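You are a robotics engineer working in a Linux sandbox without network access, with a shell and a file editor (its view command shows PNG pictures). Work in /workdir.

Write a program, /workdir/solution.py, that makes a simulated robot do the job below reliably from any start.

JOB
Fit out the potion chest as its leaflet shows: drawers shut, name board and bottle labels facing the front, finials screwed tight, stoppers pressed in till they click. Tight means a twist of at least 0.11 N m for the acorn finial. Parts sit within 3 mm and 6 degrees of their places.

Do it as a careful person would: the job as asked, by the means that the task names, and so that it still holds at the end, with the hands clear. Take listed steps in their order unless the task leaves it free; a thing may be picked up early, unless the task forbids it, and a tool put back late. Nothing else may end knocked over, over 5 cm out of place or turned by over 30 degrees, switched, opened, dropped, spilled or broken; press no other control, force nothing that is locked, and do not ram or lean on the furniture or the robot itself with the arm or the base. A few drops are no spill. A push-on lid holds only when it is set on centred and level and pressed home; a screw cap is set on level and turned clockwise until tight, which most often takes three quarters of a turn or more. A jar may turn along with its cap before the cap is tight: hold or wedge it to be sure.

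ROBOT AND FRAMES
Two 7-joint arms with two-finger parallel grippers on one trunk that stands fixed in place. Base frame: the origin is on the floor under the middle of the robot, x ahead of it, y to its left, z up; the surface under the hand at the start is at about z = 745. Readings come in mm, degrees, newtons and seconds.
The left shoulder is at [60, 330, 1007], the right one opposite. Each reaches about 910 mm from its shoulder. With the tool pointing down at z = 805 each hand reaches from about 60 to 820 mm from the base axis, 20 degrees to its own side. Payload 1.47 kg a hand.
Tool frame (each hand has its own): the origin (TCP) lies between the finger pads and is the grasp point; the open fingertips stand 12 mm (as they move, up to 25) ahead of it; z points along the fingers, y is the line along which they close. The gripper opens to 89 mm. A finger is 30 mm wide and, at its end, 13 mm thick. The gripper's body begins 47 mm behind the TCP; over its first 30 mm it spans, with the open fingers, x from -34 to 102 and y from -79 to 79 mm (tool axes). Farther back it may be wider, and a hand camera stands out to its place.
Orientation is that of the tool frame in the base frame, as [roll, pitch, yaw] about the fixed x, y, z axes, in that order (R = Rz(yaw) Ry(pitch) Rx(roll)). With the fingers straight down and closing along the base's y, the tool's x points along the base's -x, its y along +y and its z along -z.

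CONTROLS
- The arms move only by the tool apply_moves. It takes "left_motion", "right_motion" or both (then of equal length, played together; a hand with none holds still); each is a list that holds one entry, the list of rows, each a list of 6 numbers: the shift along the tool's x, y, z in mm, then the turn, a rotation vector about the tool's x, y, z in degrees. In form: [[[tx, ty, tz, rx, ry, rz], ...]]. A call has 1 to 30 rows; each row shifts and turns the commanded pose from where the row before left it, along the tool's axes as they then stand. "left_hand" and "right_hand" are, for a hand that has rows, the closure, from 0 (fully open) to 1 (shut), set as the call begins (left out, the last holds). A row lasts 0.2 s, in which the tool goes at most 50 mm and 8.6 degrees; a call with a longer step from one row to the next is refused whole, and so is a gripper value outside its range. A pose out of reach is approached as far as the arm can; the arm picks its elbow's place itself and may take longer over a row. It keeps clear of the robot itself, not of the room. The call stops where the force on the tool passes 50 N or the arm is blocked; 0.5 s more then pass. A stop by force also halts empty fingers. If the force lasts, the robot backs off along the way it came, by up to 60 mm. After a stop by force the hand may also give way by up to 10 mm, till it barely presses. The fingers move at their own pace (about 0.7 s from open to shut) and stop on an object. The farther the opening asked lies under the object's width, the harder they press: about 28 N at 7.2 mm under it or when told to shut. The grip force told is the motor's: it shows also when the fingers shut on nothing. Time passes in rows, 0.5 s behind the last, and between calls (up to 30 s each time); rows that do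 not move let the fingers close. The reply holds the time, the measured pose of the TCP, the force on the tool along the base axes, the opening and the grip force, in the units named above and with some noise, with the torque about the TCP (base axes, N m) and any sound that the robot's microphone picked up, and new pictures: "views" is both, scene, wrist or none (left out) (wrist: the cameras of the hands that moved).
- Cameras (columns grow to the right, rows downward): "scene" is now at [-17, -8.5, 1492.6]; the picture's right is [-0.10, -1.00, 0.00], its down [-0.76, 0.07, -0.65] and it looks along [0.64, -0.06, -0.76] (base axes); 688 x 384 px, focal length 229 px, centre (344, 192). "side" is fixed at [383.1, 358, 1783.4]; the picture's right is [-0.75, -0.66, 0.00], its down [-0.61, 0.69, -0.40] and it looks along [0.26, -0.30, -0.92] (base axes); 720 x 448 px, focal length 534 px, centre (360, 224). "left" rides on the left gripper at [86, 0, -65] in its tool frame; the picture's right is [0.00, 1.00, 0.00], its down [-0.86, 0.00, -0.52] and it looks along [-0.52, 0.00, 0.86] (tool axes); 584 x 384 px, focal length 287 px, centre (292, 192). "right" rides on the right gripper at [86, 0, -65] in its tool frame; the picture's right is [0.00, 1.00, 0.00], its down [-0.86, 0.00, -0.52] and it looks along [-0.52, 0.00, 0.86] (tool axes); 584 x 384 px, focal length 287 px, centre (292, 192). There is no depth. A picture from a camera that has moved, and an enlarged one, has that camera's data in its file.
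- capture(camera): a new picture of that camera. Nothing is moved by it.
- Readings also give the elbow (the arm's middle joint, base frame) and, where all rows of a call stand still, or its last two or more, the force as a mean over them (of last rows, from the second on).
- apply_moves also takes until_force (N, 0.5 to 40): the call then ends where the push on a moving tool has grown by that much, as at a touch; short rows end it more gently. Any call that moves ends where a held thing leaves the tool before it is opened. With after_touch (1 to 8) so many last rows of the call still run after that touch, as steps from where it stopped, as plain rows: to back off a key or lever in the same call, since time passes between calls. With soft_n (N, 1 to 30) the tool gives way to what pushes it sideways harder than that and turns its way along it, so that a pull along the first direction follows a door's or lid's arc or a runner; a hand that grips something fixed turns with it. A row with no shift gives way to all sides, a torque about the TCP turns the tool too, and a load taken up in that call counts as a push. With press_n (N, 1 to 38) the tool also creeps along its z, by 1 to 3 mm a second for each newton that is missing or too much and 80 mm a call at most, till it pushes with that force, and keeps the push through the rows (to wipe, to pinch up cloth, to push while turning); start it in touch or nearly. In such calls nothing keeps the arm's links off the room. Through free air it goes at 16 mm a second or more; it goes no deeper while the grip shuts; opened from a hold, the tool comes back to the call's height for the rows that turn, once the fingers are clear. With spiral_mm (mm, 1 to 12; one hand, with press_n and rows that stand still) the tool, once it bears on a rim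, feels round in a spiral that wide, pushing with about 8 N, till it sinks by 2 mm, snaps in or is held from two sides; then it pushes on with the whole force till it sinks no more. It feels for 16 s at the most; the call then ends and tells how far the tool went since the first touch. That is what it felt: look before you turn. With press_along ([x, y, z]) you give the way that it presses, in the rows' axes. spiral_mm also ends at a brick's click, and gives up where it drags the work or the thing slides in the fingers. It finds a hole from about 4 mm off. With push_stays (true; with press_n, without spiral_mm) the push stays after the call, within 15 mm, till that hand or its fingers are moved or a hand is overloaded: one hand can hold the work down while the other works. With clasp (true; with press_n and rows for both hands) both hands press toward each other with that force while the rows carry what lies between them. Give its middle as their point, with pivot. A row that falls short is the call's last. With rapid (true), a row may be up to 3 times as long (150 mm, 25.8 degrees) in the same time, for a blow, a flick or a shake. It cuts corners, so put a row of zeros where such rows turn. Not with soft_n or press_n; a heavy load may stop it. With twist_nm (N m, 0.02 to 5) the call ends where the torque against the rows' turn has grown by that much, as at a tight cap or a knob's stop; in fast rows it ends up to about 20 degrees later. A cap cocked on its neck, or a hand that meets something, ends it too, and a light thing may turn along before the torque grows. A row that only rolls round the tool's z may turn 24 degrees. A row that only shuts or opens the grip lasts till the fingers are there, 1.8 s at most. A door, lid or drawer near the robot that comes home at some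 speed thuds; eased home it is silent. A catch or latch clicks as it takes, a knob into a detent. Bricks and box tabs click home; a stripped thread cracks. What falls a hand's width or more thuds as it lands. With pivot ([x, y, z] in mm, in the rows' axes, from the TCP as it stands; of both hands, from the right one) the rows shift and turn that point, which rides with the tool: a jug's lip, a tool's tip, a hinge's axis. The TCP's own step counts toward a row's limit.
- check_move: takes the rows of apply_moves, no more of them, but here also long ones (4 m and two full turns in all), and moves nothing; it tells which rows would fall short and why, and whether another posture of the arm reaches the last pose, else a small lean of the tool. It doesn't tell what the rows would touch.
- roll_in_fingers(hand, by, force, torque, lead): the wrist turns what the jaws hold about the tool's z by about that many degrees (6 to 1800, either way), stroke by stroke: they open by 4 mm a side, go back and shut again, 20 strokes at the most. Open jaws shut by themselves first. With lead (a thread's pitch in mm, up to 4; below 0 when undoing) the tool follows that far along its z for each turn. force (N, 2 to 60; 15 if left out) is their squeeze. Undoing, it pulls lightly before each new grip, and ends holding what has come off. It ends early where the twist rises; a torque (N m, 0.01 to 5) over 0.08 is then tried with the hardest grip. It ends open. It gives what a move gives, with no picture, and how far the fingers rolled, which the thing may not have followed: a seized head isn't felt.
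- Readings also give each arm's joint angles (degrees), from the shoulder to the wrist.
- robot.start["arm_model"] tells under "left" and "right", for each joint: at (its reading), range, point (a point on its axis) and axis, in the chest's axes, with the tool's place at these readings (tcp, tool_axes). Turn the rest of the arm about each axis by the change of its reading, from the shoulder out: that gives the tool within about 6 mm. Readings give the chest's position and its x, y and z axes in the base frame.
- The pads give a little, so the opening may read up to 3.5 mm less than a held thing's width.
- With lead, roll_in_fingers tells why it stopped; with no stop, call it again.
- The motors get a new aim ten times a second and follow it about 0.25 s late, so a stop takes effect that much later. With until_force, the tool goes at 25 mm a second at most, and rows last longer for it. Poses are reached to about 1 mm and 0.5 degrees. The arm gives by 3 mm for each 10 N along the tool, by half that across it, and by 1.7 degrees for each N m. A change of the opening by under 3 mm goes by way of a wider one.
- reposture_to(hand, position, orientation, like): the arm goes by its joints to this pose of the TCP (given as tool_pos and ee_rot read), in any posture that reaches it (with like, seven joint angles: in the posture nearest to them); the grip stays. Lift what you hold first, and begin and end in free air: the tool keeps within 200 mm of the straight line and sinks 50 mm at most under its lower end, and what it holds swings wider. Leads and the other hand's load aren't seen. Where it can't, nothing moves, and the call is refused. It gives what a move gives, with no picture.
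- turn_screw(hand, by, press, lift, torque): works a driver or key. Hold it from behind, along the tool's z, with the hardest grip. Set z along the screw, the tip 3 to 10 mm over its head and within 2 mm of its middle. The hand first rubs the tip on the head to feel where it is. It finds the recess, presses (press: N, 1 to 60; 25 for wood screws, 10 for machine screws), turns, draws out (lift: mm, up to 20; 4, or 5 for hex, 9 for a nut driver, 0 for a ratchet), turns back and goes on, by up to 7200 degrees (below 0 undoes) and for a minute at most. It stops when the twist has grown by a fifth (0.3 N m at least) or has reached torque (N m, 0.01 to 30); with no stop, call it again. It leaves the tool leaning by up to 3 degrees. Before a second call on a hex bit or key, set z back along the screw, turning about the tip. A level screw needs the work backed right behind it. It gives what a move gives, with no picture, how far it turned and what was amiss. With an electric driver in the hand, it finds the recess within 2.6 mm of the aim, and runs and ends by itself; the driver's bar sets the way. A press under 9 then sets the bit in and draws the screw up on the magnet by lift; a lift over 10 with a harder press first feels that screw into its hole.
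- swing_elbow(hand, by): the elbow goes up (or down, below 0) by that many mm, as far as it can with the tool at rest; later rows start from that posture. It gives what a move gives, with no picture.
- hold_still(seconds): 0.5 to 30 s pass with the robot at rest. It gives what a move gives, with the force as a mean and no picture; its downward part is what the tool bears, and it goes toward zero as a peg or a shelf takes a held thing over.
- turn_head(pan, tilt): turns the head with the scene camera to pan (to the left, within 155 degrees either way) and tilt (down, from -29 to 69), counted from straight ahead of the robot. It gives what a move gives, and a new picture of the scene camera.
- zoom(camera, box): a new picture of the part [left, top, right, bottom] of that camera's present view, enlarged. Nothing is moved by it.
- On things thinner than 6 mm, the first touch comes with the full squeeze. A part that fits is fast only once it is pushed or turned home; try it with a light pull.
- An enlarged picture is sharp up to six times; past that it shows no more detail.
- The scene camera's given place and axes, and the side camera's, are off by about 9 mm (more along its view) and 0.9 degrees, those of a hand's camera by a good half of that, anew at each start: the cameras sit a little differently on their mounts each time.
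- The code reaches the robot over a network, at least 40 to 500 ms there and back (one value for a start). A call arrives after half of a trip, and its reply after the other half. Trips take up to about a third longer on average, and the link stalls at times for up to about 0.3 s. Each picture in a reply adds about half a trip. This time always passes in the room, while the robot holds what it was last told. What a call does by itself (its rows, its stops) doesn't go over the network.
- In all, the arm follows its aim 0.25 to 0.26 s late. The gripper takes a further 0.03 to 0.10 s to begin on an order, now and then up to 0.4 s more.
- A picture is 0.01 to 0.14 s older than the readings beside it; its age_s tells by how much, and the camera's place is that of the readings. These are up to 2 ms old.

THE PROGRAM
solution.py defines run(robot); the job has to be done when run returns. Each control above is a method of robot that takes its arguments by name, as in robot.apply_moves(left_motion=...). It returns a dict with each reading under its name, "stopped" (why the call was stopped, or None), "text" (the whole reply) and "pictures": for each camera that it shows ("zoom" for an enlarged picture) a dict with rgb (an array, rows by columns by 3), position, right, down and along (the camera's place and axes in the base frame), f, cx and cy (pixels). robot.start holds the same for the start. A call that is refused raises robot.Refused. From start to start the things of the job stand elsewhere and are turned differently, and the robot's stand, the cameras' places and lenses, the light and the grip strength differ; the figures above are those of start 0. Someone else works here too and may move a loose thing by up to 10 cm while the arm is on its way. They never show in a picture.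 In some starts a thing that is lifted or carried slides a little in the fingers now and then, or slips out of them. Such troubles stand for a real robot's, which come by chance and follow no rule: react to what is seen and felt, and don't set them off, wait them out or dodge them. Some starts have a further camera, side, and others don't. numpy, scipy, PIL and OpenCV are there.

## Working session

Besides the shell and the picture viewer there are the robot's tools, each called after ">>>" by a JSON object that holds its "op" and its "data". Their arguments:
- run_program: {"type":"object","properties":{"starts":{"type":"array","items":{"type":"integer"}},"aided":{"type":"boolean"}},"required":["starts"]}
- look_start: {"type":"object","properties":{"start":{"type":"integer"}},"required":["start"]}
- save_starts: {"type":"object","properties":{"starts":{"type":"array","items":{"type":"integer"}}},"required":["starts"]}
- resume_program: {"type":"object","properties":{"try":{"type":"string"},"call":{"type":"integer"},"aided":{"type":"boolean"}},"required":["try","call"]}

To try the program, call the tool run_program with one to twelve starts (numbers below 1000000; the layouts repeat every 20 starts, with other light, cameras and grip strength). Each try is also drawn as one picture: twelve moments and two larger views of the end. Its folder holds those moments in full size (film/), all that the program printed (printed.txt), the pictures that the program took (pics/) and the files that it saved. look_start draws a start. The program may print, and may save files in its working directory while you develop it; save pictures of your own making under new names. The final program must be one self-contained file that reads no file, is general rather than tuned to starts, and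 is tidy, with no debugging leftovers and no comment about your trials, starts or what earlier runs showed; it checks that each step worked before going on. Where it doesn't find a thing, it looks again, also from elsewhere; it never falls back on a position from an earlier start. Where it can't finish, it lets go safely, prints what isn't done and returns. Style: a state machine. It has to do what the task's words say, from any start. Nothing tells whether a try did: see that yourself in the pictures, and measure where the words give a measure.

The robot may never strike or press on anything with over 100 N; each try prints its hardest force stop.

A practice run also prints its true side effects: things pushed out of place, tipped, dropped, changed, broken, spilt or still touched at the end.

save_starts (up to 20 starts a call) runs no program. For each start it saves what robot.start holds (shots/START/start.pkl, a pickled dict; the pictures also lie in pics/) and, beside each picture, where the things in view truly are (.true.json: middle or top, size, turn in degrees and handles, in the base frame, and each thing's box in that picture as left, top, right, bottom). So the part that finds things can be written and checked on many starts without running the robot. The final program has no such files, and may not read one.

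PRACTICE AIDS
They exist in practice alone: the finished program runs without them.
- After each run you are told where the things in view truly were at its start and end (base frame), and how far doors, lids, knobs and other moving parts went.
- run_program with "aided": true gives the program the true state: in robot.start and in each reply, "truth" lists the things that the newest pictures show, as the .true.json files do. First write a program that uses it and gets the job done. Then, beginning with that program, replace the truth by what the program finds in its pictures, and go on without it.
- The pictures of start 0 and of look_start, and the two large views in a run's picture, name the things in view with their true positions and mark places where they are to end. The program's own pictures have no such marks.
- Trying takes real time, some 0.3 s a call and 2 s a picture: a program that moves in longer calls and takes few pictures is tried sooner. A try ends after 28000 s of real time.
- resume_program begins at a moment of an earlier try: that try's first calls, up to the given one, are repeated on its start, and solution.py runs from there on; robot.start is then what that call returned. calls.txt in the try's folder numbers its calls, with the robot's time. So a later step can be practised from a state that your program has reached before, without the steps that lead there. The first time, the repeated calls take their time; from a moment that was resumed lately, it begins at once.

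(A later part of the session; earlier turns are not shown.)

```bash
cd /workdir; cat src/d_vision.py src/e_hand.py
```

```text
# -------------------------------------------------------------------- vision

@dataclass(eq=False)
class Eye:
    """What is learnt about a camera: how it sits off its nominal mount, its lens and its colour balance."""
    mount: np.ndarray = field(default_factory=pose)
    lens: float = 1.0
    gain: np.ndarray = None


@dataclass(eq=False)
class Body:
    """A modelled thing and where it is believed to be."""
    shape: Shape
    where: np.ndarray = None

    @property
    def middle(self):
        return apply(self.where, self.shape.middle)


class View:
    """One picture, with its camera's nominal pose and the bodies (the hand's fingers) that hide part of it."""

    def __init__(self, picture, nominal, eye, blinds):
        self.nominal, self.eye, self.blinds = nominal, eye, blinds
        self.focal, self.centre = picture["f"], np.array([picture["cx"], picture["cy"]])
        self.size = np.array(picture["rgb"].shape[1::-1])
        smooth = cv2.GaussianBlur(np.float32(picture["rgb"]), (0, 0), 0.7)
        colours = unburnt(smooth)
        if eye.gain is None:
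            eye.gain = balance(colours[::2, ::2].reshape(-1, 3))
        self.image, colours = smooth * np.float32(eye.gain), colours * eye.gain
        cells = colours * np.minimum(1, 255 / (colours.max(2, keepdims=True) + 1e-3)) // COLOUR_STEP
        self.cells = np.int32(cells) @ np.int32([COLOUR_LEVELS ** 2, COLOUR_LEVELS, 1])

    @property
    def camera(self):
        return self.nominal @ self.eye.mount

    def project(self, points):
        local = apply(inverse(self.camera), points)
        return self.centre + self.focal * self.eye.lens * local[..., :2] / np.maximum(local[..., 2:], 1)

    def rays(self, pixels):
        flat = (pixels - self.centre) / (self.focal * self.eye.lens)
        return unit(np.concatenate([flat, np.ones_like(flat[..., :1])], -1)) @ self.camera[:3, :3].T

    def on_level(self, rays, height):
        """Where rays from the camera meet the level plane at this height."""
        origin = self.camera[:3, 3]
        return origin + rays * (height - origin[2]) / np.minimum(rays[..., 2:], -1e-3)

    def scale(self, point):
        """Pixels for each mm at a point."""
        return self.focal / max(apply(inverse(self.camera), point)[2], 30)

    def shows(self, pixels, margin=2):
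        return ((pixels > margin) & (pixels < self.size - margin)).all(-1)

    def takes_in(self, shape, where):
        """Whether some of a shape at a pose is within the picture."""
        return self.shows(self.project(apply(where, shape.cloud[::5]))).mean() > 0.05

    def cells_at(self, pixels):
        spots = np.clip(pixels, 0, self.size - 1).astype(int)
        return self.cells[spots[..., 1], spots[..., 0]]

    def hidden_behind(self, rays, others):
        """How far each ray gets before it meets a finger or one of the other bodies."""
        depth, origin = np.full(len(rays), np.inf), self.camera[:3, 3]
        for body in self.blinds + list(others):
            towards = body.middle - origin
            if (towards @ towards - (rays @ towards) ** 2 < body.shape.radius ** 2).any():
                depth = np.minimum(depth, body.shape.cast(body.where, origin, rays)[0])
        return depth


GROUND = [COLOUR_INDEX[name] for name in ("board", "grey")]
KNOB_STRESS = 8     # a drawer's knob is small, but it alone tells its front from its back


def compare(shape, poses, view, others=(), reach=0.0):
    """Slides the shape's image at each pose over the picture, by up to reach.

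    Gives for each pose: how well its colours agree (-1 to 1), the share of it
    that is in sight, and the level shift (x, y, z) at which they agree best.
    """
    middle = np.mean([apply(where, shape.middle) for where in poses], axis=0)
    cell = shape.radius / 20
    inner, slide = 27, int(reach / cell)
    origin, count = view.camera[:3, 3], np.arange(-inner - slide, inner + slide + 1)
    right = unit(np.cross(view.camera[:3, 1], middle - origin))
    screen = middle + cell * np.stack(np.meshgrid(count, count), -1) @ [right, np.cross(unit(middle - origin), right)]
    grid, rays = view.project(screen), unit(screen - origin)
    blocked = view.hidden_behind(rays.reshape(-1, 3), others).reshape(len(count), -1)
    in_sight = np.float32(view.shows(grid, 0) & (blocked > length(middle - origin)))
    chances = colour_table()[view.cells_at(grid)]
    own = sorted(set(shape.colours))
    against = 0.3 + 0.7 * chances[..., sorted(set(own + GROUND))].sum(-1)
    stress = {colour: KNOB_STRESS if colour == COLOUR_INDEX["gold"] != shape.colours[0] else 1 for colour in own}
    evidence = {colour: stress[colour] * (2 * chances[..., colour] - against) * in_sight for colour in own}
    spill = -chances[..., shape.colours[0]] * in_sight
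    core = rays[slide:len(count) - slide, slide:len(count) - slide].reshape(-1, 3)
    results = []
    for where in poses:
        drawn = shape.cast(where, origin, core)[1].reshape(2 * inner + 1, -1)
        mask = np.float32(drawn >= 0)
        layers = [(evidence[colour], np.float32(drawn == colour)) for colour in own]
        layers.append((spill, cv2.dilate(mask, np.ones((7, 7))) - mask))
        total = sum(cv2.matchTemplate(layer, stencil, cv2.TM_CCORR) for layer, stencil in layers)
        row, column = np.unravel_index(total.argmax(), total.shape)
        seen = (in_sight[row:row + len(mask), column:column + len(mask)] * mask).sum()
        shift = view.on_level(rays[row + inner, column + inner], middle[2]) - middle if slide else np.zeros(3)
        results.append((total[row, column] / max(seen, 0.3 * mask.sum(), 1), seen / max(mask.sum(), 1), *shift))
    return results


def match_edges(body, view, others, reach):
    """Seeks each of the body's visible edge points in the picture, up to reach pixels across the edge.

    Gives the points (in the body's axes), the directions of search, the pixels found and their weights.
    """
    origin = view.camera[:3, 3]
    points, along, first, second = body.shape.edges.transpose(1, 0, 2)
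    towards = unit(apply(inverse(body.where), origin) - points)
    facing = np.array([(first * towards).sum(1), (second * towards).sum(1)])
    sharp = (first * second).sum(1) < 0.9
    keep = (facing.prod(0) < 0) | (sharp & (facing.max(0) > 0.05))
    keep &= view.shows(view.project(apply(body.where, points)), 4)
    points, along = points[keep], along[keep]
    world = apply(body.where, points)
    pixels = view.project(world)
    tangent = unit(view.project(apply(body.where, points + 0.05 * along)) - pixels)
    across = tangent @ [[0, 1], [-1, 0]]

    # An edge shows where the model differs on its two sides and nothing stands in front.
    distance = np.linalg.norm(world - origin, axis=1)
    sides = [body.shape.cast(body.where, origin, view.rays(pixels + side * 0.6 * across)) for side in (-1, 1)]
    (depth_a, colour_a, normal_a), (depth_b, colour_b, normal_b) = sides
    slack = 1.0 + 4 / view.scale(body.middle)
    nearest, farthest = np.minimum(depth_a, depth_b), np.maximum(depth_a, depth_b)
    keep = (farthest > distance - slack) & (nearest < distance + 4 * slack)
    keep &= (colour_a != colour_b) | ((normal_a * normal_b).sum(1) < 0.9) | (farthest > nearest + 2 * slack)
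    keep &= view.hidden_behind(view.rays(pixels), others) > distance - 0.5
    points, pixels, tangent, across = points[keep], pixels[keep], tangent[keep], across[keep]
    colour_a, colour_b = colour_a[keep, None], colour_b[keep, None]
    if not len(points):
        return points, across, pixels, np.zeros(0)

    offsets = np.arange(-np.ceil(reach) - 3, np.ceil(reach) + 3.1, 0.5)
    line = pixels[:, None] + offsets[None, :, None] * across[:, None]
    profile = np.mean([cv2.remap(view.image, np.float32(line + shift * tangent[:, None] - 0.5), None, cv2.INTER_LINEAR,
                                 borderMode=cv2.BORDER_REPLICATE) for shift in (-1.2, 0, 1.2)], axis=0)
    contrast = np.linalg.norm(profile[:, 2:] - profile[:, :-2], axis=2)[:, 4:-4]
    cells = view.cells_at(line)

    def belongs(colour, other):
        chance = colour_table()[cells, np.where(colour < 0, other, colour)]
        return np.where(colour < 0, 1 - chance, chance)

    before, after = belongs(colour_a, colour_b), belongs(colour_b, colour_a)
    agreement = (before[:, :-12] + before[:, 3:-9]) * (after[:, 12:] + after[:, 9:-3]) / 4
    offsets, left, peak, right = offsets[6:-6], contrast[:, :-2], contrast[:, 1:-1], contrast[:, 2:]
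    strength = np.sqrt(np.minimum(peak / 25, 1))
    merit = strength * (peak >= left) * (peak >= right) * (peak > 2) * (0.2 + agreement)
    best = np.arange(len(points)), (merit * np.exp(-(offsets / reach) ** 2)).argmax(1)
    found = offsets[best[1]] + 0.25 * (left - right)[best] / np.minimum((left - 2 * peak + right)[best], -1e-6)
    return points, across, pixels + np.clip(found, -reach, reach)[:, None] * across, merit[best]


RESTING = (20, 20, 0.03, 0.02, 0.02, 20)


def refine(bodies, views, others=(), slack=RESTING, axes=np.eye(4), reach=4.0, passes=4, eye=None):
    """Moves the bodies, and with eye also that camera's calibration, till their edges lie on the pictures'.

    slack tells how far each may shift along and turn about the given axes, and reach how far
    off (mm) they may be.  Gives for each body the share of its edge points that were found in place.
    """
    frame = axes[:3, :3]
    spread = np.r_[np.tile(slack, len(bodies)), (5, 5, 5, 1, 1, 1, 0.3) if eye else np.full(7, 1e-6)]
    moved = np.zeros(len(spread))
    for share in np.linspace(1, 0, passes) ** 1.5:
        rows, gaps, weights, widths, owners = [], [], [], [], []
        for (index, body), view in product(enumerate(bodies), views):
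            search = np.clip(share * reach * view.scale(body.middle), 2, 30)
            rest = [other for other in (*bodies, *others) if other is not body]
            points, across, found, weight = match_edges(body, view, rest, search)
            world = apply(body.where, points)
            local = apply(inverse(view.camera), world)
            flat = (across * local[:, :2]).sum(1) / local[:, 2]
            slope = view.focal * np.c_[across, -flat] / local[:, 2:]
            push = slope @ view.camera[:3, :3].T
            row = np.zeros((len(points), len(spread)))
            row[:, 6 * index:6 * index + 6] = np.c_[push @ frame, np.radians(np.cross(world - body.middle, push) @ frame)]
            row[:, -7:] = np.c_[-slope, -np.radians(np.cross(local, slope)), view.focal * flat / 100]
            rows.append(row)
            gaps.append(((view.project(world) - found) * across).sum(1))
            weights.append(weight)
            widths.append(np.full(len(points), search / 4))
            owners.append(np.full(len(points), index))
        rows, gaps, weights, widths, owners = map(np.concatenate, (rows, gaps, weights, widths, owners))
        step = np.zeros(len(spread))
        for loosen in (4, 2, 1.5, 1, 1, 1):
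            trust = 0.3 * weights / (1 + ((gaps + rows @ step) / (loosen * widths)) ** 2)
            step = -np.linalg.solve(rows.T @ (rows * trust[:, None]) + np.diag(spread ** -2.0),
                                    rows.T @ (trust * gaps) + moved / spread ** 2)
        moved += step
        for body, change in zip(bodies, step[:-7].reshape(-1, 2, 3) @ frame.T):
            middle = body.middle
            body.where = pose(middle + change[0], change[1]) @ pose(-middle) @ body.where
        if eye:
            eye.mount = eye.mount @ pose(step[-7:-4], step[-4:-1])
            eye.lens *= 1 + step[-1] / 100
    in_place = (np.abs(gaps + rows @ step) < 0.9) & (weights > 0.05)
    return [in_place[owners == index].sum() / max((owners == index).sum(), 20) for index in range(len(bodies))]


def patches(shape, view, height, others):
    """The areas of the shape's main colour that no other body explains: each one's size and its middle on a level."""
    mask = np.uint8(colour_table()[view.cells, shape.colours[0]] > 0.5)
    mask = cv2.morphologyEx(mask, cv2.MORPH_OPEN, np.ones((2, 2)))
    alike = [body for body in others if shape.colours[0] in body.shape.colours]
    mask[rows, columns] = np.isinf(view.hidden_behind(view.rays(np.c_[columns, rows] + 0.5), alike))
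    _, _, stats, middles = cv2.connectedComponentsWithStats(cv2.morphologyEx(mask, cv2.MORPH_CLOSE, np.ones((5, 5))))
    points = view.on_level(view.rays(middles[1:]), height)
    sizes = [area / (shape.radius * view.scale(point)) ** 2 for area, point in zip(stats[1:, cv2.CC_STAT_AREA], points)]
    return [(size, point) for size, point in zip(sizes, points) if 0.08 < size < 10]


def judge(shape, poses, views, others, reach):
    """The best of the poses by the colours in all the views: its agreement, its share in sight and the pose, shifted."""
    middle = apply(poses[0], shape.middle)
    views = [view for view in views if view.takes_in(shape, poses[0])]
    if not views:
        return 0.0, 0.0, poses[0]
    results = np.array([compare(shape, poses, view, others, reach) for view in views])
    weights = results[..., 1].mean(1) * [view.scale(middle) for view in views] + 1e-6
    means = np.average(results, axis=0, weights=weights)
    best = means[:, 0].argmax()
    return means[best, 0], results[:, best, 1].max(), nudged(poses[best], means[best, 2:])


# ---------------------------------------------------------------------- arms

FULL_OPENING = 88.9
FULL_STRETCH, WRIST_LIMIT = 638, 166
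SWINGS = (0, 35, -35, 65, -65)


class Trouble(Exception):
    """A step did not go as planned."""


def pointing_down(place, yaw, lean=0.0):
    """A tool pose with the camera towards yaw; a lean tips the gripper's body towards the camera's side."""
    return upright(place, yaw) @ pose(turn=(0, lean, 0)) @ pose(turn=(180, 0, 0))


class Hand:
    """One arm with its gripper and camera, and the part that it holds."""

    def __init__(self, robot, side):
        self.robot, self.side, self.sign = robot, side, 1 if side == "right" else -1
        self.eye, self.load, self.hold, self.held_width = Eye(), None, None, 0.0
        self.sounds = ""
        self.read(robot.start)
        picture = robot.start["pictures"][side]
        axes = [picture[axis] for axis in ("right", "down", "along")]
        self.camera = inverse(self.tool) @ framed(picture["position"], axes)
        self.view(robot.start)

        model = robot.start["arm_model"][side]
        trunk = framed(robot.start["chest position"], robot.start["chest axes"])
        self.rest, self.rest_joints = trunk @ framed(model["tcp"], model["tool_axes"]), np.array(model["at"])
        self.limits = np.array(model["range"]).T
        self.points, self.axes = apply(trunk, model["point"]), unit(model["axis"] @ trunk[:3, :3].T)
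        self.shoulder = self.points[0]
        self.twists = np.zeros((7, 4, 4))
        self.twists[:, :3, :3] = np.cross(np.eye(3), self.axes[:, None])
        self.twists[:, :3, 3] = np.cross(self.points, self.axes)

    def chain(self, joints):
        """The tool's pose at these joint angles, and a point on and the direction of each joint's axis."""
        angles = np.radians(joints - self.rest_joints)[:, None, None]
        links = np.eye(4) + np.sin(angles) * self.twists + (1 - np.cos(angles)) * self.twists @ self.twists
        for index in range(1, 7):
            links[index] = links[index - 1] @ links[index]
        points, axes = (np.einsum("nij,nj->ni", links[:, :3, :3], rows) for rows in (self.points, self.axes))
        return links[6] @ self.rest, points + links[:, :3, 3], axes

    def bearing(self, point):
        return np.degrees(np.arctan2(point[1] - self.shoulder[1], point[0] - self.shoulder[0]))

    def solve(self, tool, swing):
        """The joint angles that reach a pose with the third joint at swing, or None."""
        joints = np.array([self.sign * self.bearing(tool[:3, 3]) - swing / 2, 15, swing, 100, 0, 65, 0])
        joints[6] = self.sign * rotation_of(inverse(self.chain(joints)[0]) @ tool)[2]
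        free = [0, 1, 3, 4, 5, 6]
        for _ in range(18):
            now, points, axes = self.chain(joints)
            error = np.concatenate(difference(now, tool))
            if np.abs(error).max() < 0.2:
                joints[6] = wrap(joints[6])
                return joints
            slopes = np.c_[np.radians(np.cross(axes, now[:3, 3] - points)), axes][free]
            step = np.linalg.solve(slopes @ slopes.T + 0.002 * np.eye(6), slopes @ error)
            joints[free] += step * min(1, 20 / np.abs(step).max())
        return None

    def stretch(self, tool):
        """About how far from the shoulder the wrist is when the tool has this pose."""
        flange = apply(tool, (0, 0, -247)) - self.shoulder
        along = flange @ tool[:3, 2]
        return np.hypot(along, length(flange - along * tool[:3, 2]) - 76)

    def at_ease(self, tool):
        """Whether a pose is in reach with some to spare, and without swinging the elbow out."""
        wrist = wrap(self.bearing(tool[:3, 3]) - yaw_of(tool))
        return abs(wrist) < WRIST_LIMIT - 4 and 260 < self.stretch(tool) < FULL_STRETCH - 8

    def posture(self, tool):
        """Easy joint angles for a pose, with the elbow high and swung outwards no more than needed, or None."""
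        if self.stretch(tool) > FULL_STRETCH:
            return None
        for swing in SWINGS:
            joints = self.solve(tool, swing)
            if joints is None or abs(joints[6]) > WRIST_LIMIT or swing * joints[1] < 0:
                continue
            within = ((joints > self.limits[0] + 5) & (joints < self.limits[1] - 5)).all()
            if within and self.chain(joints)[1][3, 2] > self.shoulder[2] + 40:
                return joints
        return None

    def read(self, reply, aim=None):
        """Takes over a reply's readings; aim is the pose that the tool was sent to."""
        side = self.side
        self.reply, self.stopped = reply, reply.get("stopped") or ""
        turn = Rotation.from_euler("xyz", reply[f"{side}_ee_rot"], degrees=True)
        self.tool = pose(reply[f"{side}_tool_pos"], turn.as_rotvec(degrees=True))
        self.joints, self.opening = np.array(reply[f"{side}_joint angles"]), reply[f"{side}_grip_width"]
        self.sounds += "".join(line for line in reply["text"].splitlines() if "heard" in line)
        self.aim = self.tool if aim is None or self.stopped else aim
        if self.load:
            self.load.where = self.tool @ self.hold
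            if self.opening < 0.6 * self.held_width or "held" in self.stopped:
                self.load.seen = False
                name, self.load = self.load.name, None
                raise Trouble(f"the {name} slipped out of the fingers")

    def view(self, reply):
        fingers = Body(finger_shape(round(self.opening)), self.tool)
        return View(reply["pictures"][self.side], self.tool @ self.camera, self.eye, [fingers])

    def look(self):
        """A picture that is taken at rest, together with the readings."""
        self.follow([self.aim], views="wrist")
        return self.view(self.reply)

    def reposture(self, tool, joints):
        angles = Rotation.from_matrix(tool[:3, :3]).as_euler("xyz", degrees=True)
        self.read(self.robot.reposture_to(hand=self.side, position=tool[:3, 3].tolist(), orientation=angles.tolist(),
                                          like=joints.tolist()), tool)
        if length(self.tool[:3, 3] - tool[:3, 3]) > 8:
            raise Trouble(f"the {self.side} arm was stopped on its way")

    def follow(self, poses, opening=None, wait=0, **options):
        """Moves the tool through the poses; gives False where it was stopped short."""
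        steps = [inverse(first) @ last for first, last in zip([self.aim] + poses, poses)]
        rows = [[*change[:3, 3].tolist(), *rotation_of(change).tolist()] for change in steps] + [[0] * 6] * wait
        if opening is not None:
            options[f"{self.side}_hand"] = float(np.clip(1 - opening / FULL_OPENING, 0, 1))
        for first in range(0, len(rows), 30):
            self.read(self.robot.apply_moves(**{f"{self.side}_motion": [rows[first:first + 30]]}, **options),
                      poses[-1])
            if self.stopped:
                return False
        return True

    def move(self, goal, step=15.0, **options):
        return self.follow(between(self.aim, goal, step, 4), **options)

    def shift(self, offset, **options):
        return self.move(nudged(self.aim, offset), **options)

    def settle(self, goal, tolerance, way=UP):
        """Brings the tool to the goal, across a way, more exactly than one move does, by its readings."""
        shift, turn = difference(self.tool, goal)
        for attempt in range(12):
            if length(shift - 0.8 * (shift @ way) * way) < tolerance + 0.04 * attempt and length(turn) < 0.6 + 0.06 * attempt:
                return
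            share = 1.0 if length(shift) > 2 else 0.6
            self.move(nudged(self.aim, share * shift, share * turn), step=5)
            shift, turn = difference(self.tool, goal)
        if length(shift) > 3:
            raise Trouble(f"the {self.side} hand does not get to its place")

    def open(self, opening):
        self.load = None
        self.move(self.aim, opening=opening, wait=3)

    def shut(self):
        self.move(self.aim, opening=0, wait=4)

    def take(self, body):
        self.load, self.hold, self.held_width = body, inverse(self.tool) @ body.where, self.opening

    def roll(self, angle, **options):
        self.load = None
        self.read(self.robot.roll_in_fingers(hand=self.side, by=angle, **options))
```

```bash
cd /workdir; cat src/f_parts.py src/g_scene.py src/h_paths.py
```

```text
# --------------------------------------------------------------------- parts

class Kind(Enum):
    CHEST = auto()
    DRAWER = auto()
    NAME_BOARD = auto()
    FINIAL = auto()
    BOTTLE = auto()
    STOPPER = auto()


@dataclass(eq=False)
class Grasp:
    """A way to hold a part: the tool's pose in the part's axes, and the width between the pads."""
    tool: np.ndarray
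    width: float


@dataclass(eq=False, kw_only=True)
class Part(Body):
    """A loose thing and its part in the job."""
    name: str
    kind: Kind
    grasps: list                    # the best first
    period: int = 360               # its outline, without label or knob, repeats after this turn
    seat: np.ndarray = None         # its place, in the chest's axes
    way: tuple = (0, 0, 1)          # the direction from the seat out of the chest
    entry: float = 0.0              # how far out along the way it first meets the chest
    short: float = 0.0              # how far out along the way the hand that brings it stops
    host: Body = None               # the part that it sits in
    seen: bool = False
    in_chest: np.ndarray = None     # its pose in the chest's axes, while the chest bears it
    done: bool = False
    tries: int = 0

    @property
    def round(self):
        return self.kind in (Kind.FINIAL, Kind.STOPPER)

    @property
    def seated(self):
        """Whether it is all the way in, and straight; sideways its seat holds it."""
        off = apply(self.in_chest, self.shape.middle) - apply(self.seat, self.shape.middle)
        angle = tilt_of(self.in_chest) if self.round else length(rotation_of(self.in_chest))
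        return abs(off @ self.way) < 2.2 and length(off) < 4 and angle < 4.5

    @property
    def seats(self):
        """The poses in which it may be seated; a stopper's keep the hand's camera in front of the name board."""
        return [spin for spin in self.spins(self.seat) if not self.host or abs(yaw_of(spin)) < 100]

    def spins(self, where):
        """The poses that cannot be told from this one."""
        return [spun(where, angle) for angle in (range(0, 360, 30) if self.round else [0])]

    def out(self, seat, distance):
        """The pose at a distance out from a seat, along the part's way."""
        return seat @ pose(distance * np.array(self.way))

    def stops(self, seat):
        """Where the part waits with the chest in its hand's view, where it is lined up, and where its hand stops."""
        lookout = raised(self.out(seat, self.entry + 10), 85 if self.kind is Kind.DRAWER else 15)
        return [lookout, self.out(seat, self.entry + 4), self.out(seat, self.short)]


def pinches(point, width, bite, yaws, leans=(0,)):
    """Grasps of a point of a part, with the fingertips reaching past it by bite."""
    back = pose((0, 0, bite - fingertip_reach(width)))
    return [Grasp(pointing_down(point, yaw, lean) @ back, width) for lean in leans for yaw in yaws]


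def chest_part():
    grasps = [grasp for lean in (0, 15, -15) for yaws, width in (((0, 180), 17.9), ((-90, 90), 21.0))
              for x in (POST_X, -POST_X) for grasp in pinches((x, POST_Y, 146), width, 10, yaws, [lean])]
    return Part(chest_shape(), name="chest", kind=Kind.CHEST, grasps=grasps)


def kit_parts():
    """The parts in the order in which the leaflet fits them."""
    drawers = [Part(drawer_shape(colour), name=f"{colour} drawer", kind=Kind.DRAWER, period=180,
                    grasps=pinches((0, -30, 25), 55.7, 10.5, [-90]) + pinches((0, -29, 25), 55.7, 10.5, [90], [-15]),
                    seat=pose((bay * BAY_PITCH, BAY_BACK - DRAWER_HALF[1], BAY_FLOOR + 0.4)),
                    way=(0, -1, 0), entry=BAY_BACK - BAY_FRONT, short=38)
               for bay, colour in enumerate(("pink", "cream", "blue"), -1)]
    name_board = Part(name_board_shape(), name="name board", kind=Kind.NAME_BOARD, period=180,
                      grasps=[grasp for lean in (0, 15, -15) for x, z in ((0, 43), (30, 41), (-30, 41), (50, 38), (-50, 38))
                              for grasp in pinches((x, 0, z), 4.9, 10, (0, 180), [lean])],
                      seat=pose((0, POST_Y, SLOT_FLOOR)), entry=POST_TOP - SLOT_FLOOR)
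    finials = [Part(finial_shape(), name=f"{name} finial", kind=Kind.FINIAL, grasps=pinches((0, 0, 11), 25.5, 4.5, [-90]),
                    seat=pose((x, POST_Y, POST_TOP)), entry=STUD_TOP - POST_TOP, short=7)
               for name, x in (("left", -STUD_X), ("right", STUD_X))]
    bottles = [Part(bottle_shape(colour), name=f"{colour} bottle", kind=Kind.BOTTLE, period=period,
                    grasps=pinches((0, 0, 66), 19.6, 10, (-90, -80, -100, -70, -110), (0, 12)),
                    seat=pose((x, SOCKET_Y, SOCKET_FLOOR)), entry=CHEST_TOP - SOCKET_FLOOR)
               for (colour, (_, _, x)), period in zip(BOTTLES.items(), (90, 15, 60, 180))]
    stoppers = [Part(stopper_shape(), name=f"{bottle.name}'s stopper", kind=Kind.STOPPER, host=bottle,
                     grasps=pinches((0, 0, 18), 21, 5, [-90]),
                     seat=raised(bottle.seat, BOTTLE_HEIGHT - PLUG_LENGTH), entry=PLUG_LENGTH)
                for bottle in bottles]
    return drawers + [name_board] + finials + bottles + stoppers


# --------------------------------------------------------------------- scene

TABLE_GUESS = 745.0
# Scores of a fit: enough for a thing that is expected there, for one that is sought, and to seek no further.
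PRESENT, LIKELY, SURE = 0.4, 0.7, 1.1


def gap(frame, boxes, points, most=40.0):
    """The least distance from boxes, given in a frame, to any of the points."""
    local = frame[:3, :3].T @ (points - frame[:3, 3]).T
    low, high = boxes[:, ::2, None], boxes[:, 1::2, None]
    near = local[:, ((local > low.min(0) - most) & (local < high.max(0) + most)).all(0)]
    return np.sqrt((np.maximum(np.maximum(low - near, near - high), 0) ** 2).sum(1).min(initial=most ** 2))


def lowest(frame, boxes):
    """The height of the lowest corner of boxes that are given in a frame."""
    heights = boxes.reshape(-1, 3, 2) * frame[2, :3, None]
    return frame[2, 3] + heights.min(2).sum(1).min()


def bounds(shape):
    return np.c_[shape.low, shape.high].reshape(1, 6)


class Scene:
    """What is known about the project board and the things on it."""

    def __init__(self):
        self.board = Body(board_shape(), pose((0, 0, TABLE_GUESS + BOARD_THICKNESS)))
        self.rack, self.stand, self.leaflet = fixture_shapes()
        self.chest, self.parts = chest_part(), kit_parts()

    @property
    def level(self):
        return self.board.where[2, 3]

    def things(self, *but):
        """The loose things whose places are known."""
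        return [part for part in [self.chest] + self.parts if part.seen and part not in but]

    def missing(self):
        return [part for part in [self.chest] + self.parts if not part.seen]

    def fittings(self):
        """The parts that the chest bears."""
        return [part for part in self.parts if part.in_chest is not None]

    def around(self, part):
        """The bodies that may hide a part."""
        riders = self.fittings() if not self.chest.seen else []
        return self.things(part, *riders) + [Body(shape, self.board.where) for shape in (self.rack, self.stand)]

    def obstacles(self, *but):
        clouds = [apply(self.board.where, shape.cloud) for shape in (self.rack, self.stand, self.leaflet)]
        return np.vstack(clouds + [apply(part.where, part.shape.cloud) for part in self.things(*but)])

    def on_board(self, point, margin=0.0):
        return (np.abs(apply(inverse(self.board.where), point)[:2]) < BOARD_HALF + margin).all()

    def resting(self, part, where):
        """The pose lowered or raised till the part lies on the board, or a stopper in its rack."""
        where = upright(where[:3, 3], yaw_of(where))
        racked = part.kind is Kind.STOPPER and gap(self.board.where, bounds(self.rack), where[None, :3, 3]) < 8
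        return raised(where, self.level + RACK_FLOOR * racked - apply(where, part.shape.corners)[:, 2].min())

    def place(self, part, where):
        """Notes where a thing is; what the chest bears goes along with the chest."""
        part.where, part.seen = where, True
        if part.in_chest is not None:
            part.in_chest = inverse(self.chest.where) @ where
        if part is self.chest:
            for fitting in self.fittings():
                fitting.where = where @ fitting.in_chest

    def set_level(self, level):
        rise = level - self.level
        for body in [self.board] + self.things():
            body.where = raised(body.where, rise)

    def find_board(self, views):
        """Fits the project board, with its front towards the robot, to the views."""
        shape, best = self.board.shape, (0.3, 0, None)
        for view in views:
            for _, point in patches(shape, view, self.level, ()):
                guess = pose(point)
                for reach in (200, 100, 50):
                    poses = [upright(guess[:3, 3], yaw) for yaw in range(-150, -29, 4)]
                    result = judge(shape, poses, views, (), reach)
                    guess = result[2]
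                best = best_of([best, result])
        if best[2] is None:
            return False
        board = Body(shape, raised(best[2], self.level - best[2][2, 3]))
        for reach in (40, 15):
            share = refine([board], views, reach=reach)[0]
        self.board = board if share > 0.1 else self.board
        return share > 0.1

    def fit(self, part, where, views, reach, slack=RESTING, axes=np.eye(4), turns=True):
        """From a rough pose of a part: how well the pose that is fitted to the views agrees with them, and that pose."""
        body, others = Body(part.shape, where), self.around(part)
        views = [view for view in views if view.takes_in(part.shape, where)]
        if not views:
            return 0.0, where
        refine([body], views, others, slack, axes, reach, passes=3)
        angles = range(0, 360, part.period) if turns else [0]
        agreement, _, body.where = judge(part.shape, [spun(body.where, angle) for angle in angles], views, others, 0)
        return agreement + refine([body], views, others, slack, axes, reach=2.5, passes=3)[0], body.where

    def find(self, part, views):
        """Seeks a part, anywhere on or beside the board, in the views; gives the best score and its pose."""
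        others, shape = self.around(part), part.shape
        leads = [(abs(np.log(size / 1.2)) - np.log(view.scale(point)), point, view) for view in views
                 for size, point in patches(shape, view, self.level + shape.middle[2], others) if self.on_board(point, 60)]
        yaws = [0] if part.round else range(0, 360 if part.kind is Kind.NAME_BOARD else part.period, 12)
        best, tried = (0.0, None), []
        for _, point, view in sorted(leads, key=lambda lead: lead[0]):
            if best[0] > SURE or len(tried) == 8:
                break
            if sum(length(point - earlier) < 0.7 * shape.radius for earlier in tried) > 1:
                continue
            tried.append(point)
            for reach in (0.8, 0.2):
                poses = [self.resting(part, upright(point, yaw) @ pose(-shape.middle)) for yaw in yaws]
                agreement, _, where = judge(shape, poses, [view], others, reach * shape.radius)
                point = apply(where, shape.middle)
            if agreement > 0.15 and all(length(point - other.middle) > 15 for other in self.things(part)):
                best = best_of([best, self.fit(part, where, views, 2 + shape.radius / 8)])
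        return best

    def in_sight(self, part, view):
        """How well a part's colours agree with a view where it is believed to be, and the share of it in sight."""
        return judge(part.shape, [part.where], [view], self.around(part), 6)[:2]

    def bare(self, point, radius, view):
        """Whether a view shows nothing unknown on the board round a point."""
        ring = point + loft(oval(1, 1), *((share * radius, 0) for share in (0.1, 0.4, 0.7, 1)))
        pixels = view.project(ring)
        in_sight = view.shows(pixels) & np.isinf(view.hidden_behind(view.rays(pixels), self.things()))
        chances = colour_table()[view.cells_at(pixels[in_sight])][:, [COLOUR_INDEX[name] for name in ("board", "wood", "cream")]]
        return (chances.sum(1) < 0.3).sum() < 5

    def update(self, part, views, turns=True):
        """Corrects the pose of a thing that lies on the board, or seeks it anew; gives whether it is in the views."""
        best = self.fit(part, self.resting(part, part.where), views, 5, turns=turns) if part.seen else (0.0, None)
        if best[0] < SURE:
            part.seen = False
            best = best_of([best, self.find(part, views)])
        if best[0] > LIKELY:
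            self.place(part, self.resting(part, best[1]))
        return part.seen

    def calibrate(self, eye, views):
        """Finds how a camera sits on its hand from views of the things from all sides."""
        for reach in (18, 6, 2):
            things = [part for part in self.things() if part.kind is not Kind.STOPPER]
            refine(things, views, reach=reach, eye=eye, passes=5 if reach > 10 else 3)
            if reach == 6:
                for board_reach in (20, 6):
                    refine([self.board], views, self.things(), reach=board_reach)
                for part in [self.chest] + self.parts:
                    if not part.seen or max(self.in_sight(part, view)[1] for view in views) > 0.8:
                        self.update(part, views)


# --------------------------------------------------------------------- paths

def clearance(scene, tool, opening, points, load=None, hold=None):
    """The room that the gripper, and what it holds, has to the points and to the board."""
    pieces = [(tool, gripper_boxes(opening))] + ([(tool @ hold, bounds(load.shape))] if load else [])
    return min(min(gap(frame, boxes, points), lowest(frame, boxes) - scene.level) for frame, boxes in pieces)


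def lifted(hand, tool, height):
    """The pose raised to a height and drawn in towards the shoulder as far as the arm needs, with its posture."""
    tool = raised(tool, max(height - tool[2, 3], 0))
    inwards = unit((hand.shoulder - tool[:3, 3]) * (1, 1, 0))
    for distance in range(0, 120, 15):
        drawn = nudged(tool, distance * inwards)
        joints = hand.posture(drawn)
        if joints is not None:
            return drawn, joints
    return None


def travel(scene, hand, goal):
    """Takes the hand to a pose in free air, by the lowest way on which it clears everything."""
    final = hand.posture(goal)
    if final is None:
        raise Trouble(f"the {hand.side} hand cannot reach its place")
    points = scene.obstacles(hand.load)

    def room(tool):
        return clearance(scene, tool, hand.opening, points, hand.load, hand.hold)

    def clear(first, last, margin):
        """Whether a leg keeps the margin, or above a tight end as much room as that end has."""
        count = int(np.abs((last - first) * (6, 6, 4, 4, 3, 3, 1)).max() / 8) + 2
        tools = (hand.chain(joints)[0] for joints in np.linspace(first, last, count)[1:-1])
        return all(room(tool) >= min(margin, *(least - 3 + 0.1 * length(tool[:2, 3] - place) for least, place in ends))
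                   for tool in tools)

    def stairs(tool, height):
        heights = np.linspace(tool[2, 3], height, max(int((height - tool[2, 3] + 95) / 100), 0) + 1)
        return [lifted(hand, tool, step) for step in heights[1:]]

    ends = [(room(tool), tool[:2, 3]) for tool in (hand.chain(hand.joints)[0], goal)]
    for margin, height in product((15, 5), np.arange(min(hand.tool[2, 3], goal[2, 3]), scene.level + 420, 20)):
        stops = stairs(hand.tool, height) + stairs(goal, height)[::-1] + [(goal, final)]
        if any(stop is None for stop in stops):
            continue
        postures = [hand.joints] + [joints for _, joints in stops]
        if all(clear(first, last, margin) for first, last in zip(postures, postures[1:])):
            for tool, joints in stops:
                if abs(joints[0] - hand.joints[0]) > 55:
                    halfway = (joints + hand.joints) / 2
                    hand.reposture(hand.chain(halfway)[0], halfway)
                hand.reposture(tool, joints)
            return
    raise Trouble(f"there is no clear way for the {hand.side} hand")


def parking(hand):
    """Where an idle hand waits, beside its own shoulder."""
    return pointing_down(hand.shoulder + (270, -160 * hand.sign, 90), 100 * hand.sign)


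def vantage(scene, hand, point, wrist, lean, distance):
    """A pose, clear of everything, from which the hand's camera looks at a point; wrist is its last joint's angle."""
    points = scene.obstacles(hand.load)
    turn = pointing_down((0, 0, 0), hand.bearing(point) - hand.sign * wrist, lean)
    for farther in range(0, 200, 25):
        tool = pose(point - apply(turn @ hand.camera, (0, 0, distance + farther))) @ turn
        if hand.posture(tool) is not None and clearance(scene, tool, hand.opening, points) > 35:
            return tool
    return None
```

```bash
cd /workdir; cat src/i_plans.py
```

```text
# --------------------------------------------------------------------- plans

HOVER = 78.0
DRAG_COST = 2.0
SPARE_OPENING = 8.0


@dataclass
class Plan:
    """Which hand takes a thing and by which grasp, and where it brings it."""
    hand: Hand
    grasp: Grasp
    start: np.ndarray
    seat: np.ndarray = None         # in the chest's axes
    spot: np.ndarray = None         # instead of the seat, a pose on the board


def effort(scene, hand, stops, opening, points):
    """What it costs a hand to go straight from each tool pose to the next; infinite where it cannot."""
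    wrists = []
    for tool in stops:
        joints = hand.posture(tool)
        if joints is None:
            return np.inf
        wrists.append(joints[6])
    passed = [tool for first, last in zip(stops, stops[1:]) for tool in between(first, last, 15, 5)]
    room = min(clearance(scene, tool, opening, points) for tool in stops[:1] + passed)
    if room < 1 or np.ptp(wrists) > 60:
        return np.inf
    return max(12 - room, 0) / 8 + (np.abs(wrists).max() / 200) ** 4 + max(hand.stretch(stops[0]) - 560, 0) / 150


def taking(scene, hand, grasp, where, points):
    """The effort of taking a thing from a pose, or of setting it down there."""
    tool = where @ grasp.tool
    return effort(scene, hand, [raised(tool, HOVER), tool], grasp.width + SPARE_OPENING, points)


def seating(scene, hand, grasp, part, seat, points):
    """The effort of bringing a part to its seat."""
    stops = [stop @ grasp.tool for stop in part.stops(scene.chest.where @ seat)]
    return effort(scene, hand, stops, grasp.width + SPARE_OPENING, points)


def easiest(poses, cost):
    """The lowest cost among the poses, and its pose."""
    return min(((cost(where), where) for where in poses), key=lambda entry: entry[0])


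def ways_to_take(scene, hands, part, points):
    """Each way to take a thing, the easiest first: its cost, the hand, the grasp and the thing's pose."""
    ways = [(rank / 20 + taking(scene, hand, grasp, start, points), hand, grasp, start)
            for hand, (rank, grasp), start in product(hands, enumerate(part.grasps), part.spins(part.where))]
    return sorted((way for way in ways if way[0] < np.inf), key=lambda way: way[0])


def free_spots(scene, near, room, *but):
    """Points on the board with this much room all round, the nearest first."""
    points = scene.obstacles(*but)[::3, :2]
    grid = apply(scene.board.where, [(u, v, 0) for u, v in product(range(-260, 261, 20), range(-120, 121, 20))])
    return [spot for spot in sorted(grid, key=lambda spot: length(spot[:2] - near[:2]))
            if np.linalg.norm(points - spot[:2], axis=1).min() > room]


def plan_part(scene, hands, part):
    """The easiest way to bring a part to its seat, or else to a spot from which it can be brought there."""
    points = scene.obstacles(part)
    holder = next((hand for hand in hands if hand.load is part), None)
    if holder:
        starters = [(0.0, holder, Grasp(inverse(holder.hold), holder.held_width), part.where)]
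    else:
        starters = ways_to_take(scene, hands, part, points)

    @lru_cache(maxsize=None)
    def seat_by(hand, grasp):
        return easiest(part.seats, lambda seat: seating(scene, hand, grasp, part, seat, points))

    direct = [(first + second, Plan(hand, grasp, where, seat=seat)) for first, hand, grasp, where in starters
              for second, seat in [seat_by(hand, grasp)] if second < np.inf]
    if direct:
        return min(direct, key=lambda entry: entry[0])[1]

    finishers = [(hand, grasp) for grasp in part.grasps for hand in hands if seat_by(hand, grasp)[0] < np.inf][:4]
    for point in free_spots(scene, scene.chest.middle, length(part.shape.high[:2]) + 30, part):
        spots = [upright(point, yaw) for yaw in range(0, 360, 30)]
        for spot, (_, hand, grasp, where) in product(spots, starters[:12]):
            if hand.at_ease(raised(spot @ grasp.tool, HOVER)) and any(
                    other.at_ease(raised(spin @ next_grasp.tool, HOVER))
                    and taking(scene, other, next_grasp, spin, points) < 2
                    for other, next_grasp in finishers for spin in part.spins(spot)
            ) and taking(scene, hand, grasp, spot, points) < 2:
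                return Plan(hand, grasp, where, spot=spot)
    return None


def plan_push(scene, hands, part):
    """The easiest way to push a drawer home by its knob, with the shut fingers."""
    seat, points = scene.chest.where @ part.seat, scene.obstacles(part)
    knob = (0, -DRAWER_HALF[1] - KNOB_LENGTH - 15, KNOB_HEIGHT)
    start = part.out(seat, part.short + 12)
    ways = [(rank + effort(scene, hand, [stop @ push.tool for stop in (raised(start, HOVER), start, seat)], 0, points),
             Plan(hand, push, start, seat=part.seat))
            for rank, hand in enumerate(hands) for push in pinches(knob, 0, 7, [-90]) + pinches(knob, 0, 7, [90], [-15])]
    cost, plan = min(ways, key=lambda way: way[0])
    if cost == np.inf:
        raise Trouble(f"there is no room to shut the {part.name}")
    return plan


def handovers(part, hands, where, ways):
    """The cost of a part changing hands with the chest at a pose; infinite where its seat is out of reach."""
    seats = [where @ seat for seat in part.seats[::3]]

    def brings(hand, grasp):
        return any(all(hand.at_ease(stop @ grasp.tool) for stop in part.stops(seat)) for seat in seats)

    if any(brings(hand, grasp) for hand, grasp in {(hand, grasp) for _, hand, grasp, _ in ways}):
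        return 0.0
    if any(brings(hand, grasp) for grasp, hand in product(part.grasps, hands)):
        return 4.0 if part.kind in (Kind.NAME_BOARD, Kind.STOPPER) else 1.0
    return np.inf


def chest_cost(hands, where, takers):
    """The cost of fitting out the chest at a pose; once the drawers are in, it may be dragged again."""
    costs = {part: handovers(part, hands, where, ways) for part, ways in takers.items()}
    drawers = [cost for part, cost in costs.items() if part.kind is Kind.DRAWER]
    others = sum(cost for part, cost in costs.items() if part.kind is not Kind.DRAWER)
    return sum(drawers) + min(others, DRAG_COST) if drawers else others


def chest_has_room(scene, where, points):
    """Whether the chest at a pose stands free, with room before it to bring in the drawers."""
    drawers = [part for part in scene.parts if part.kind is Kind.DRAWER and not part.done]
    return gap(where, bounds(scene.chest.shape), points) > 8 and all(
        gap(part.out(where @ part.seat, part.entry + 6), bounds(part.shape), points) > 3 for part in drawers)


def leaves_room(scene, where, takers):
    """Whether the chest, fitted out at a pose, lets the hands get at the parts that lie about."""
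    points = apply(where, np.vstack([scene.chest.shape.cloud] + [apply(part.seat, part.shape.corners) for part in scene.parts]))
    return all(any(taking(scene, hand, grasp, start, points) < cost + 0.8 for cost, hand, grasp, start in ways)
               for ways in takers.values() if ways)


def drag_path(scene, goal):
    return [scene.chest.where] + between(scene.chest.where, goal, 6, 3)


def plan_drag(scene, hands, goal, points):
    """The hand and grasp that drag the chest farthest towards a pose, or None where its way is not clear."""
    path, outline = drag_path(scene, goal)[::-1][::3][::-1], bounds(scene.chest.shape)
    least = min(8, gap(scene.chest.where, outline, points) - 1)
    if any(gap(where, outline, points) < least for where in path):
        return None
    fitted = np.vstack([points] + [apply(part.where, part.shape.cloud) for part in scene.fittings()])
    options = []
    for cost, hand, grasp, _ in ways_to_take(scene, hands, scene.chest, fitted):
        reached, wrist = 0, None
        for where in path:
            joints = hand.posture(where @ grasp.tool)
            if joints is None or abs(joints[6] - (wrist or joints[6])) > 40 or taking(scene, hand, grasp, where, points) > 3:
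                break
            reached, wrist = reached + 1, joints[6]
        if reached > 0.3 * len(path):
            options.append((cost - reached, Plan(hand, grasp, scene.chest.where, spot=path[reached - 1])))
    return min(options, key=lambda entry: entry[0])[1] if options else None


def plan_chest(scene, hands, must=False):
    """A plan to drag the chest to where it is easier to fit out, or None where it had better stay."""
    chest, riders = scene.chest, scene.fittings()
    points = scene.obstacles(chest, *riders)
    loose = [part for part in scene.parts if part.seen and part not in riders]
    takers = {part: ways_to_take(scene, hands, part, scene.obstacles(chest, *riders, *loose[:index + 1]))
              for index, part in enumerate(loose)}
    fit_to_stay = not must and chest_has_room(scene, chest.where, points) and leaves_room(scene, chest.where, takers)
    staying = chest_cost(hands, chest.where, takers) if fit_to_stay else np.inf
    if staying <= DRAG_COST:
        return None
    options = []
    for u, v, yaw in product(range(-100, 221, 20), range(-50, 111, 20), (0, 15, -15, 30, -30)):
        where = scene.board.where @ upright((u, v, 0), yaw)
        if chest_has_room(scene, where, points):
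            shift, turn = difference(chest.where, where)
            toil = DRAG_COST + length(shift) / 300 + length(turn) / 200 + abs(yaw) / 100
            options.append((toil + chest_cost(hands, where, takers), where))
    plans = (plan_drag(scene, hands, where, points) for cost, where in sorted(options, key=lambda entry: entry[0])
             if cost < staying and leaves_room(scene, where, takers))
    return next((plan for plan in plans if plan), None)


def plan_rest(scene, hand):
    """A plan to stand what a hand holds on the nearest free spot."""
    part, grasp = hand.load, Grasp(inverse(hand.hold), hand.held_width)
    points = scene.obstacles(part)
    for point in free_spots(scene, part.middle, length(part.shape.high[:2]) + 20, part):
        cost, spot = easiest([upright(point, yaw) for yaw in range(0, 360, 30)],
                             lambda spot: taking(scene, hand, grasp, spot, points))
        if cost < 2:
            return Plan(hand, grasp, part.where, spot=spot)
    raise Trouble(f"there is no room to set the {part.name} down")
```

```bash
cd /workdir; sed -n 1,260p src/j_job.py
```

```text
# ----------------------------------------------------------------------- job

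# For the first pictures: the tool's places, for the left hand, in the base frame.
OVERVIEWS = ((320, 180, 1140), (430, 230, 1140), (240, 160, 1180))
# For a camera's calibration: the last joint's angle, the lean and the distance of each picture.
TOUR = ((-150, 25, 230), (-150, -10, 320), (-75, 0, 210), (0, 0, 260), (75, 20, 230), (150, 0, 210))
# For a search: points in the project board's axes.
SEARCH_POINTS = ((0, 0), (-170, 0), (170, 0), (-170, 110), (170, 110), (-200, -100), (200, -100))
# Where a part that meets a rim is tried next, across its way.
PROBES = [np.zeros(2), *oval(1.3, 1.3, 6), *oval(2.6, 2.6, 8)]

IN_HAND = (2, 0.7, 0.03, 0.1, 0.3, 0.3)
SLIDING = (5, 1, 5, 1, 8, 3)
IN_SEAT = (2, 2, 2, 1, 1, 5)
AS_SEEN = (20, 20, 1, 0.3, 0.3, 20)
TOUCH = 3.0
FINIAL_TORQUE, FINIAL_PITCH = 0.17, 1.25
MOST_TRIES, MOST_TROUBLES = 8, 40


class State(Enum):
    SURVEY = auto()
    CALIBRATE = auto()
    SEARCH = auto()
    CHOOSE = auto()
    APPROACH = auto()
    GRASP = auto()
    DRAG = auto()
    LIFT = auto()
    SET_DOWN = auto()
    ALIGN = auto()
    INSERT = auto()
    SHUT = auto()
    SCREW = auto()
    PRESS = auto()
    CHECK = auto()
    INSPECT = auto()
    RECOVER = auto()
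    GIVE_UP = auto()
    FINISH = auto()
    END = auto()


class Job:
    """The state machine: each state is the method of its name, which gives the next state."""

    def __init__(self, robot):
        self.robot, self.scene = robot, Scene()
        self.hands = [Hand(robot, side) for side in ("left", "right")]
        self.hand, self.part, self.plan = self.hands[0], None, None
        self.surveyed, self.calibrated, self.troubles = False, [], 0
        self.onlooker = None    # the hand that last measured the chest from its front

    def run(self, state=State.SURVEY):
        while state is not State.END:
            try:
                state = getattr(self, state.name.lower())()
            except (Trouble, self.robot.Refused) as trouble:
                print(f"{state.name.lower()}: {trouble}")
                self.troubles += 1
                state = {State.GIVE_UP: State.FINISH, State.FINISH: State.END}.get(
                    state, State.RECOVER if self.troubles < MOST_TROUBLES else State.GIVE_UP)

    # Helpers

    def other(self, hand):
        return self.hands[hand is self.hands[0]]

    def park(self, hand):
        if length(hand.tool[:3, 3] - parking(hand)[:3, 3]) > 20:
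            self.hand = hand
            travel(self.scene, hand, parking(hand))

    def use(self, hand):
        """Makes a hand the working one, with the other out of its way."""
        self.park(self.other(hand))
        self.hand = hand

    def look_at(self, point, heading, distance):
        """A view of a point by the working hand, as nearly along a heading as its wrist allows, or None."""
        hand = self.hand
        wrists = sorted(range(-160, 161, 20),
                        key=lambda wrist: abs(wrap(hand.bearing(point) - hand.sign * wrist + 180 - heading)))
        for wrist, lean in product(wrists, (15, 0)):
            tool = vantage(self.scene, hand, point, wrist, lean, distance)
            if tool is not None:
                travel(self.scene, hand, tool)
                return hand.look()
        return None

    def front_view(self, point, distance):
        """A view of a point of the chest from its front, which also corrects the chest's pose."""
        self.hand.open(FULL_OPENING)
        view = self.look_at(point, yaw_of(self.scene.chest.where) + 90, distance)
        if view is None:
            raise Trouble("the chest cannot be brought into view")
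        self.sight_chest(view)
        self.onlooker = self.hand
        return view

    def touch_board(self):
        """The project board's height, felt with the fingertips at a bare spot."""
        scene, hand = self.scene, self.hand
        hand.shut()
        for spot in free_spots(scene, hand.shoulder + (400, 200 * hand.sign, 0), 60):
            tool = pointing_down(spot + (fingertip_reach(0) + 20) * UP, hand.bearing(spot) + 90 * hand.sign)
            if effort(scene, hand, [raised(tool, HOVER), tool], 0, scene.obstacles()) < 0.5:
                travel(scene, hand, raised(tool, HOVER))
                if not scene.bare(spot, 35, hand.look()):
                    continue
                felt = hand.move(tool, step=5, until_force=TOUCH) and not hand.shift(-45 * UP, step=2, until_force=TOUCH)
                hand.shift(-0.7 * felt * UP)
                level = hand.tool[2, 3] - fingertip_reach(0)
                hand.move(raised(tool, HOVER))
                if felt:
                    hand.open(FULL_OPENING)
                    return level
        raise Trouble("the project board was not felt")

    def sight_chest(self, view):
        """Corrects the chest's pose from a view."""
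        scene, chest = self.scene, self.scene.chest
        score, where = best_of(scene.fit(chest, scene.resting(chest, chest.where), [view], reach, AS_SEEN, turns=False)
                               for reach in (3, 10))
        if score < PRESENT:
            chest.seen = False
            raise Trouble("the chest is not where it was")
        scene.place(chest, where)

    def sight_load(self, view):
        """Corrects, from a view, how the working hand holds its part."""
        hand, part = self.hand, self.part
        slack = np.add(IN_HAND, (0, 0, 0, 0, 0, 5 * (part.kind is Kind.BOTTLE)))
        firm, slid = (self.scene.fit(part, part.where, [view], reach, slack, hand.tool, turns=False)
                      for reach, slack in ((4, slack), (6, SLIDING)))
        apart = np.abs(apply(slid[1], part.shape.corners) - apply(firm[1], part.shape.corners)).max()
        score, where = best_of([firm, slid]) if apart > 2.5 else firm
        if score < PRESENT:
            raise Trouble(f"the {part.name} does not sit in the fingers as it did")
        part.where, hand.hold = where, inverse(hand.tool) @ where

    def sight_others(self, view):
        """Notes which of the things on the board have left their places."""
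        scene = self.scene
        for other in scene.things(self.part, *scene.fittings()):
            agreement, share = scene.in_sight(other, view)
            if share > 0.7 and agreement < 0:
                scene.update(other, [view])

    def seat(self):
        """The pose that the part in hand is to take."""
        seat, host = self.scene.chest.where @ self.plan.seat, self.part.host
        if host:
            seat[:2, 3] = apply(host.where, BOTTLE_HEIGHT * UP)[:2]
        return seat

    def tool_for(self, where):
        """The tool's pose that puts the part in hand at a pose."""
        return where @ inverse(self.hand.hold)

    def outside(self):
        """How far out from its seat, along its way, the part is."""
        return (inverse(self.seat()) @ self.part.where)[:3, 3] @ self.part.way

    def let_go(self, rise):
        hand = self.hand
        hand.open(hand.opening + SPARE_OPENING + 2)
        hand.shift(rise * UP)

    def sight_fitting(self, part, view, turns=False):
        """Corrects the pose of a part that the chest bears; gives whether the view shows it there."""
        score, where = self.scene.fit(part, part.where, [view], 4, IN_SEAT, self.scene.chest.where, turns)
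        if score > PRESENT:
            self.scene.place(part, where)
        return score > PRESENT

    # States

    def survey(self):
        """Finds the project board and the things on it, roughly, and feels its height."""
        scene = self.scene
        for x, y, z in OVERVIEWS:
            views = []
            for hand in self.hands:
                tool = pointing_down((x, -y * hand.sign, z), 180)
                hand.reposture(tool, hand.posture(tool))
                views.append(hand.look())
            if scene.find_board(views):
                for view, part in product(views[::-1], [scene.chest] + scene.parts):
                    if not part.seen:
                        scene.update(part, [view])
            if scene.chest.seen and len(scene.missing()) < 6:
                break
        else:
            print("the chest and its parts were not found")
            return State.GIVE_UP
        levels = []
        for hand in self.hands:
            self.use(hand)
            levels.append(self.touch_board())
        scene.set_level(np.mean(levels))
        self.surveyed = True
        return State.CALIBRATE

    def calibrate(self):
        """Learns how the next hand's camera sits on its mount."""
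        scene = self.scene
        self.use(next(hand for hand in self.hands[::-1] if hand not in self.calibrated))
        point = apply(scene.board.where, (70 * self.hand.sign - 60, 0, 25))
        tools = [vantage(scene, self.hand, point, *stand) for stand in TOUR]
        views = []
        for tool in tools:
            if tool is not None:
                travel(scene, self.hand, tool)
                views.append(self.hand.look())
        scene.calibrate(self.hand.eye, views)
        self.calibrated.append(self.hand)
        return State.CHOOSE

    def search(self):
        """Looks for the things whose places are not known, from one side after the other."""
        scene = self.scene
        last = [part.middle for part in scene.missing() if part.where is not None][:1]
        points = last + [apply(scene.board.where, (u, v, 25)) for u, v in SEARCH_POINTS]
        for heading, point in product((0, 180, 90, -90), points):
            if not self.hand.load:
                self.use(min(self.hands, key=lambda hand: length(hand.shoulder - point) - 100 * (hand is self.hand)))
                self.hand.open(FULL_OPENING)
            view = self.look_at(point, heading, 300)
            for part in scene.missing() if view else []:
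                scene.update(part, [view])
            if not scene.missing():
                return State.CHOOSE
        print("not found:", ", ".join(part.name for part in scene.missing()))
        return State.GIVE_UP

    def choose(self):
        """Picks the leaflet's next part, or the chest where that has to be moved first, and plans for it."""
        scene = self.scene
        waiting = [part for part in scene.parts if not part.done]
        if len(self.calibrated) < 2:
            return State.CALIBRATE if self.surveyed else State.SURVEY
        if scene.missing():
            return State.SEARCH
        if not waiting:
            return State.INSPECT
        step = [part for part in waiting if part.kind is waiting[0].kind]
        if self.hand.load:
            self.part.tries += 1
            again = self.part.tries % 3 > 0 and plan_part(scene, [self.hand], self.part)
            self.plan = again or plan_rest(scene, self.hand)
            return State.SET_DOWN if self.plan.seat is None else State.ALIGN
        ajar = [part for part in step if part.kind is Kind.DRAWER and part.in_chest is not None]
        if ajar:
            self.part, self.plan = ajar[0], plan_push(scene, self.hands, ajar[0])
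        else:
            drag = plan_chest(scene, self.hands) if step[0].kind in (Kind.DRAWER, Kind.NAME_BOARD) else None
            plans = chain([(scene.chest, drag)], ((part, plan_part(scene, self.hands, part)) for part in step))
```

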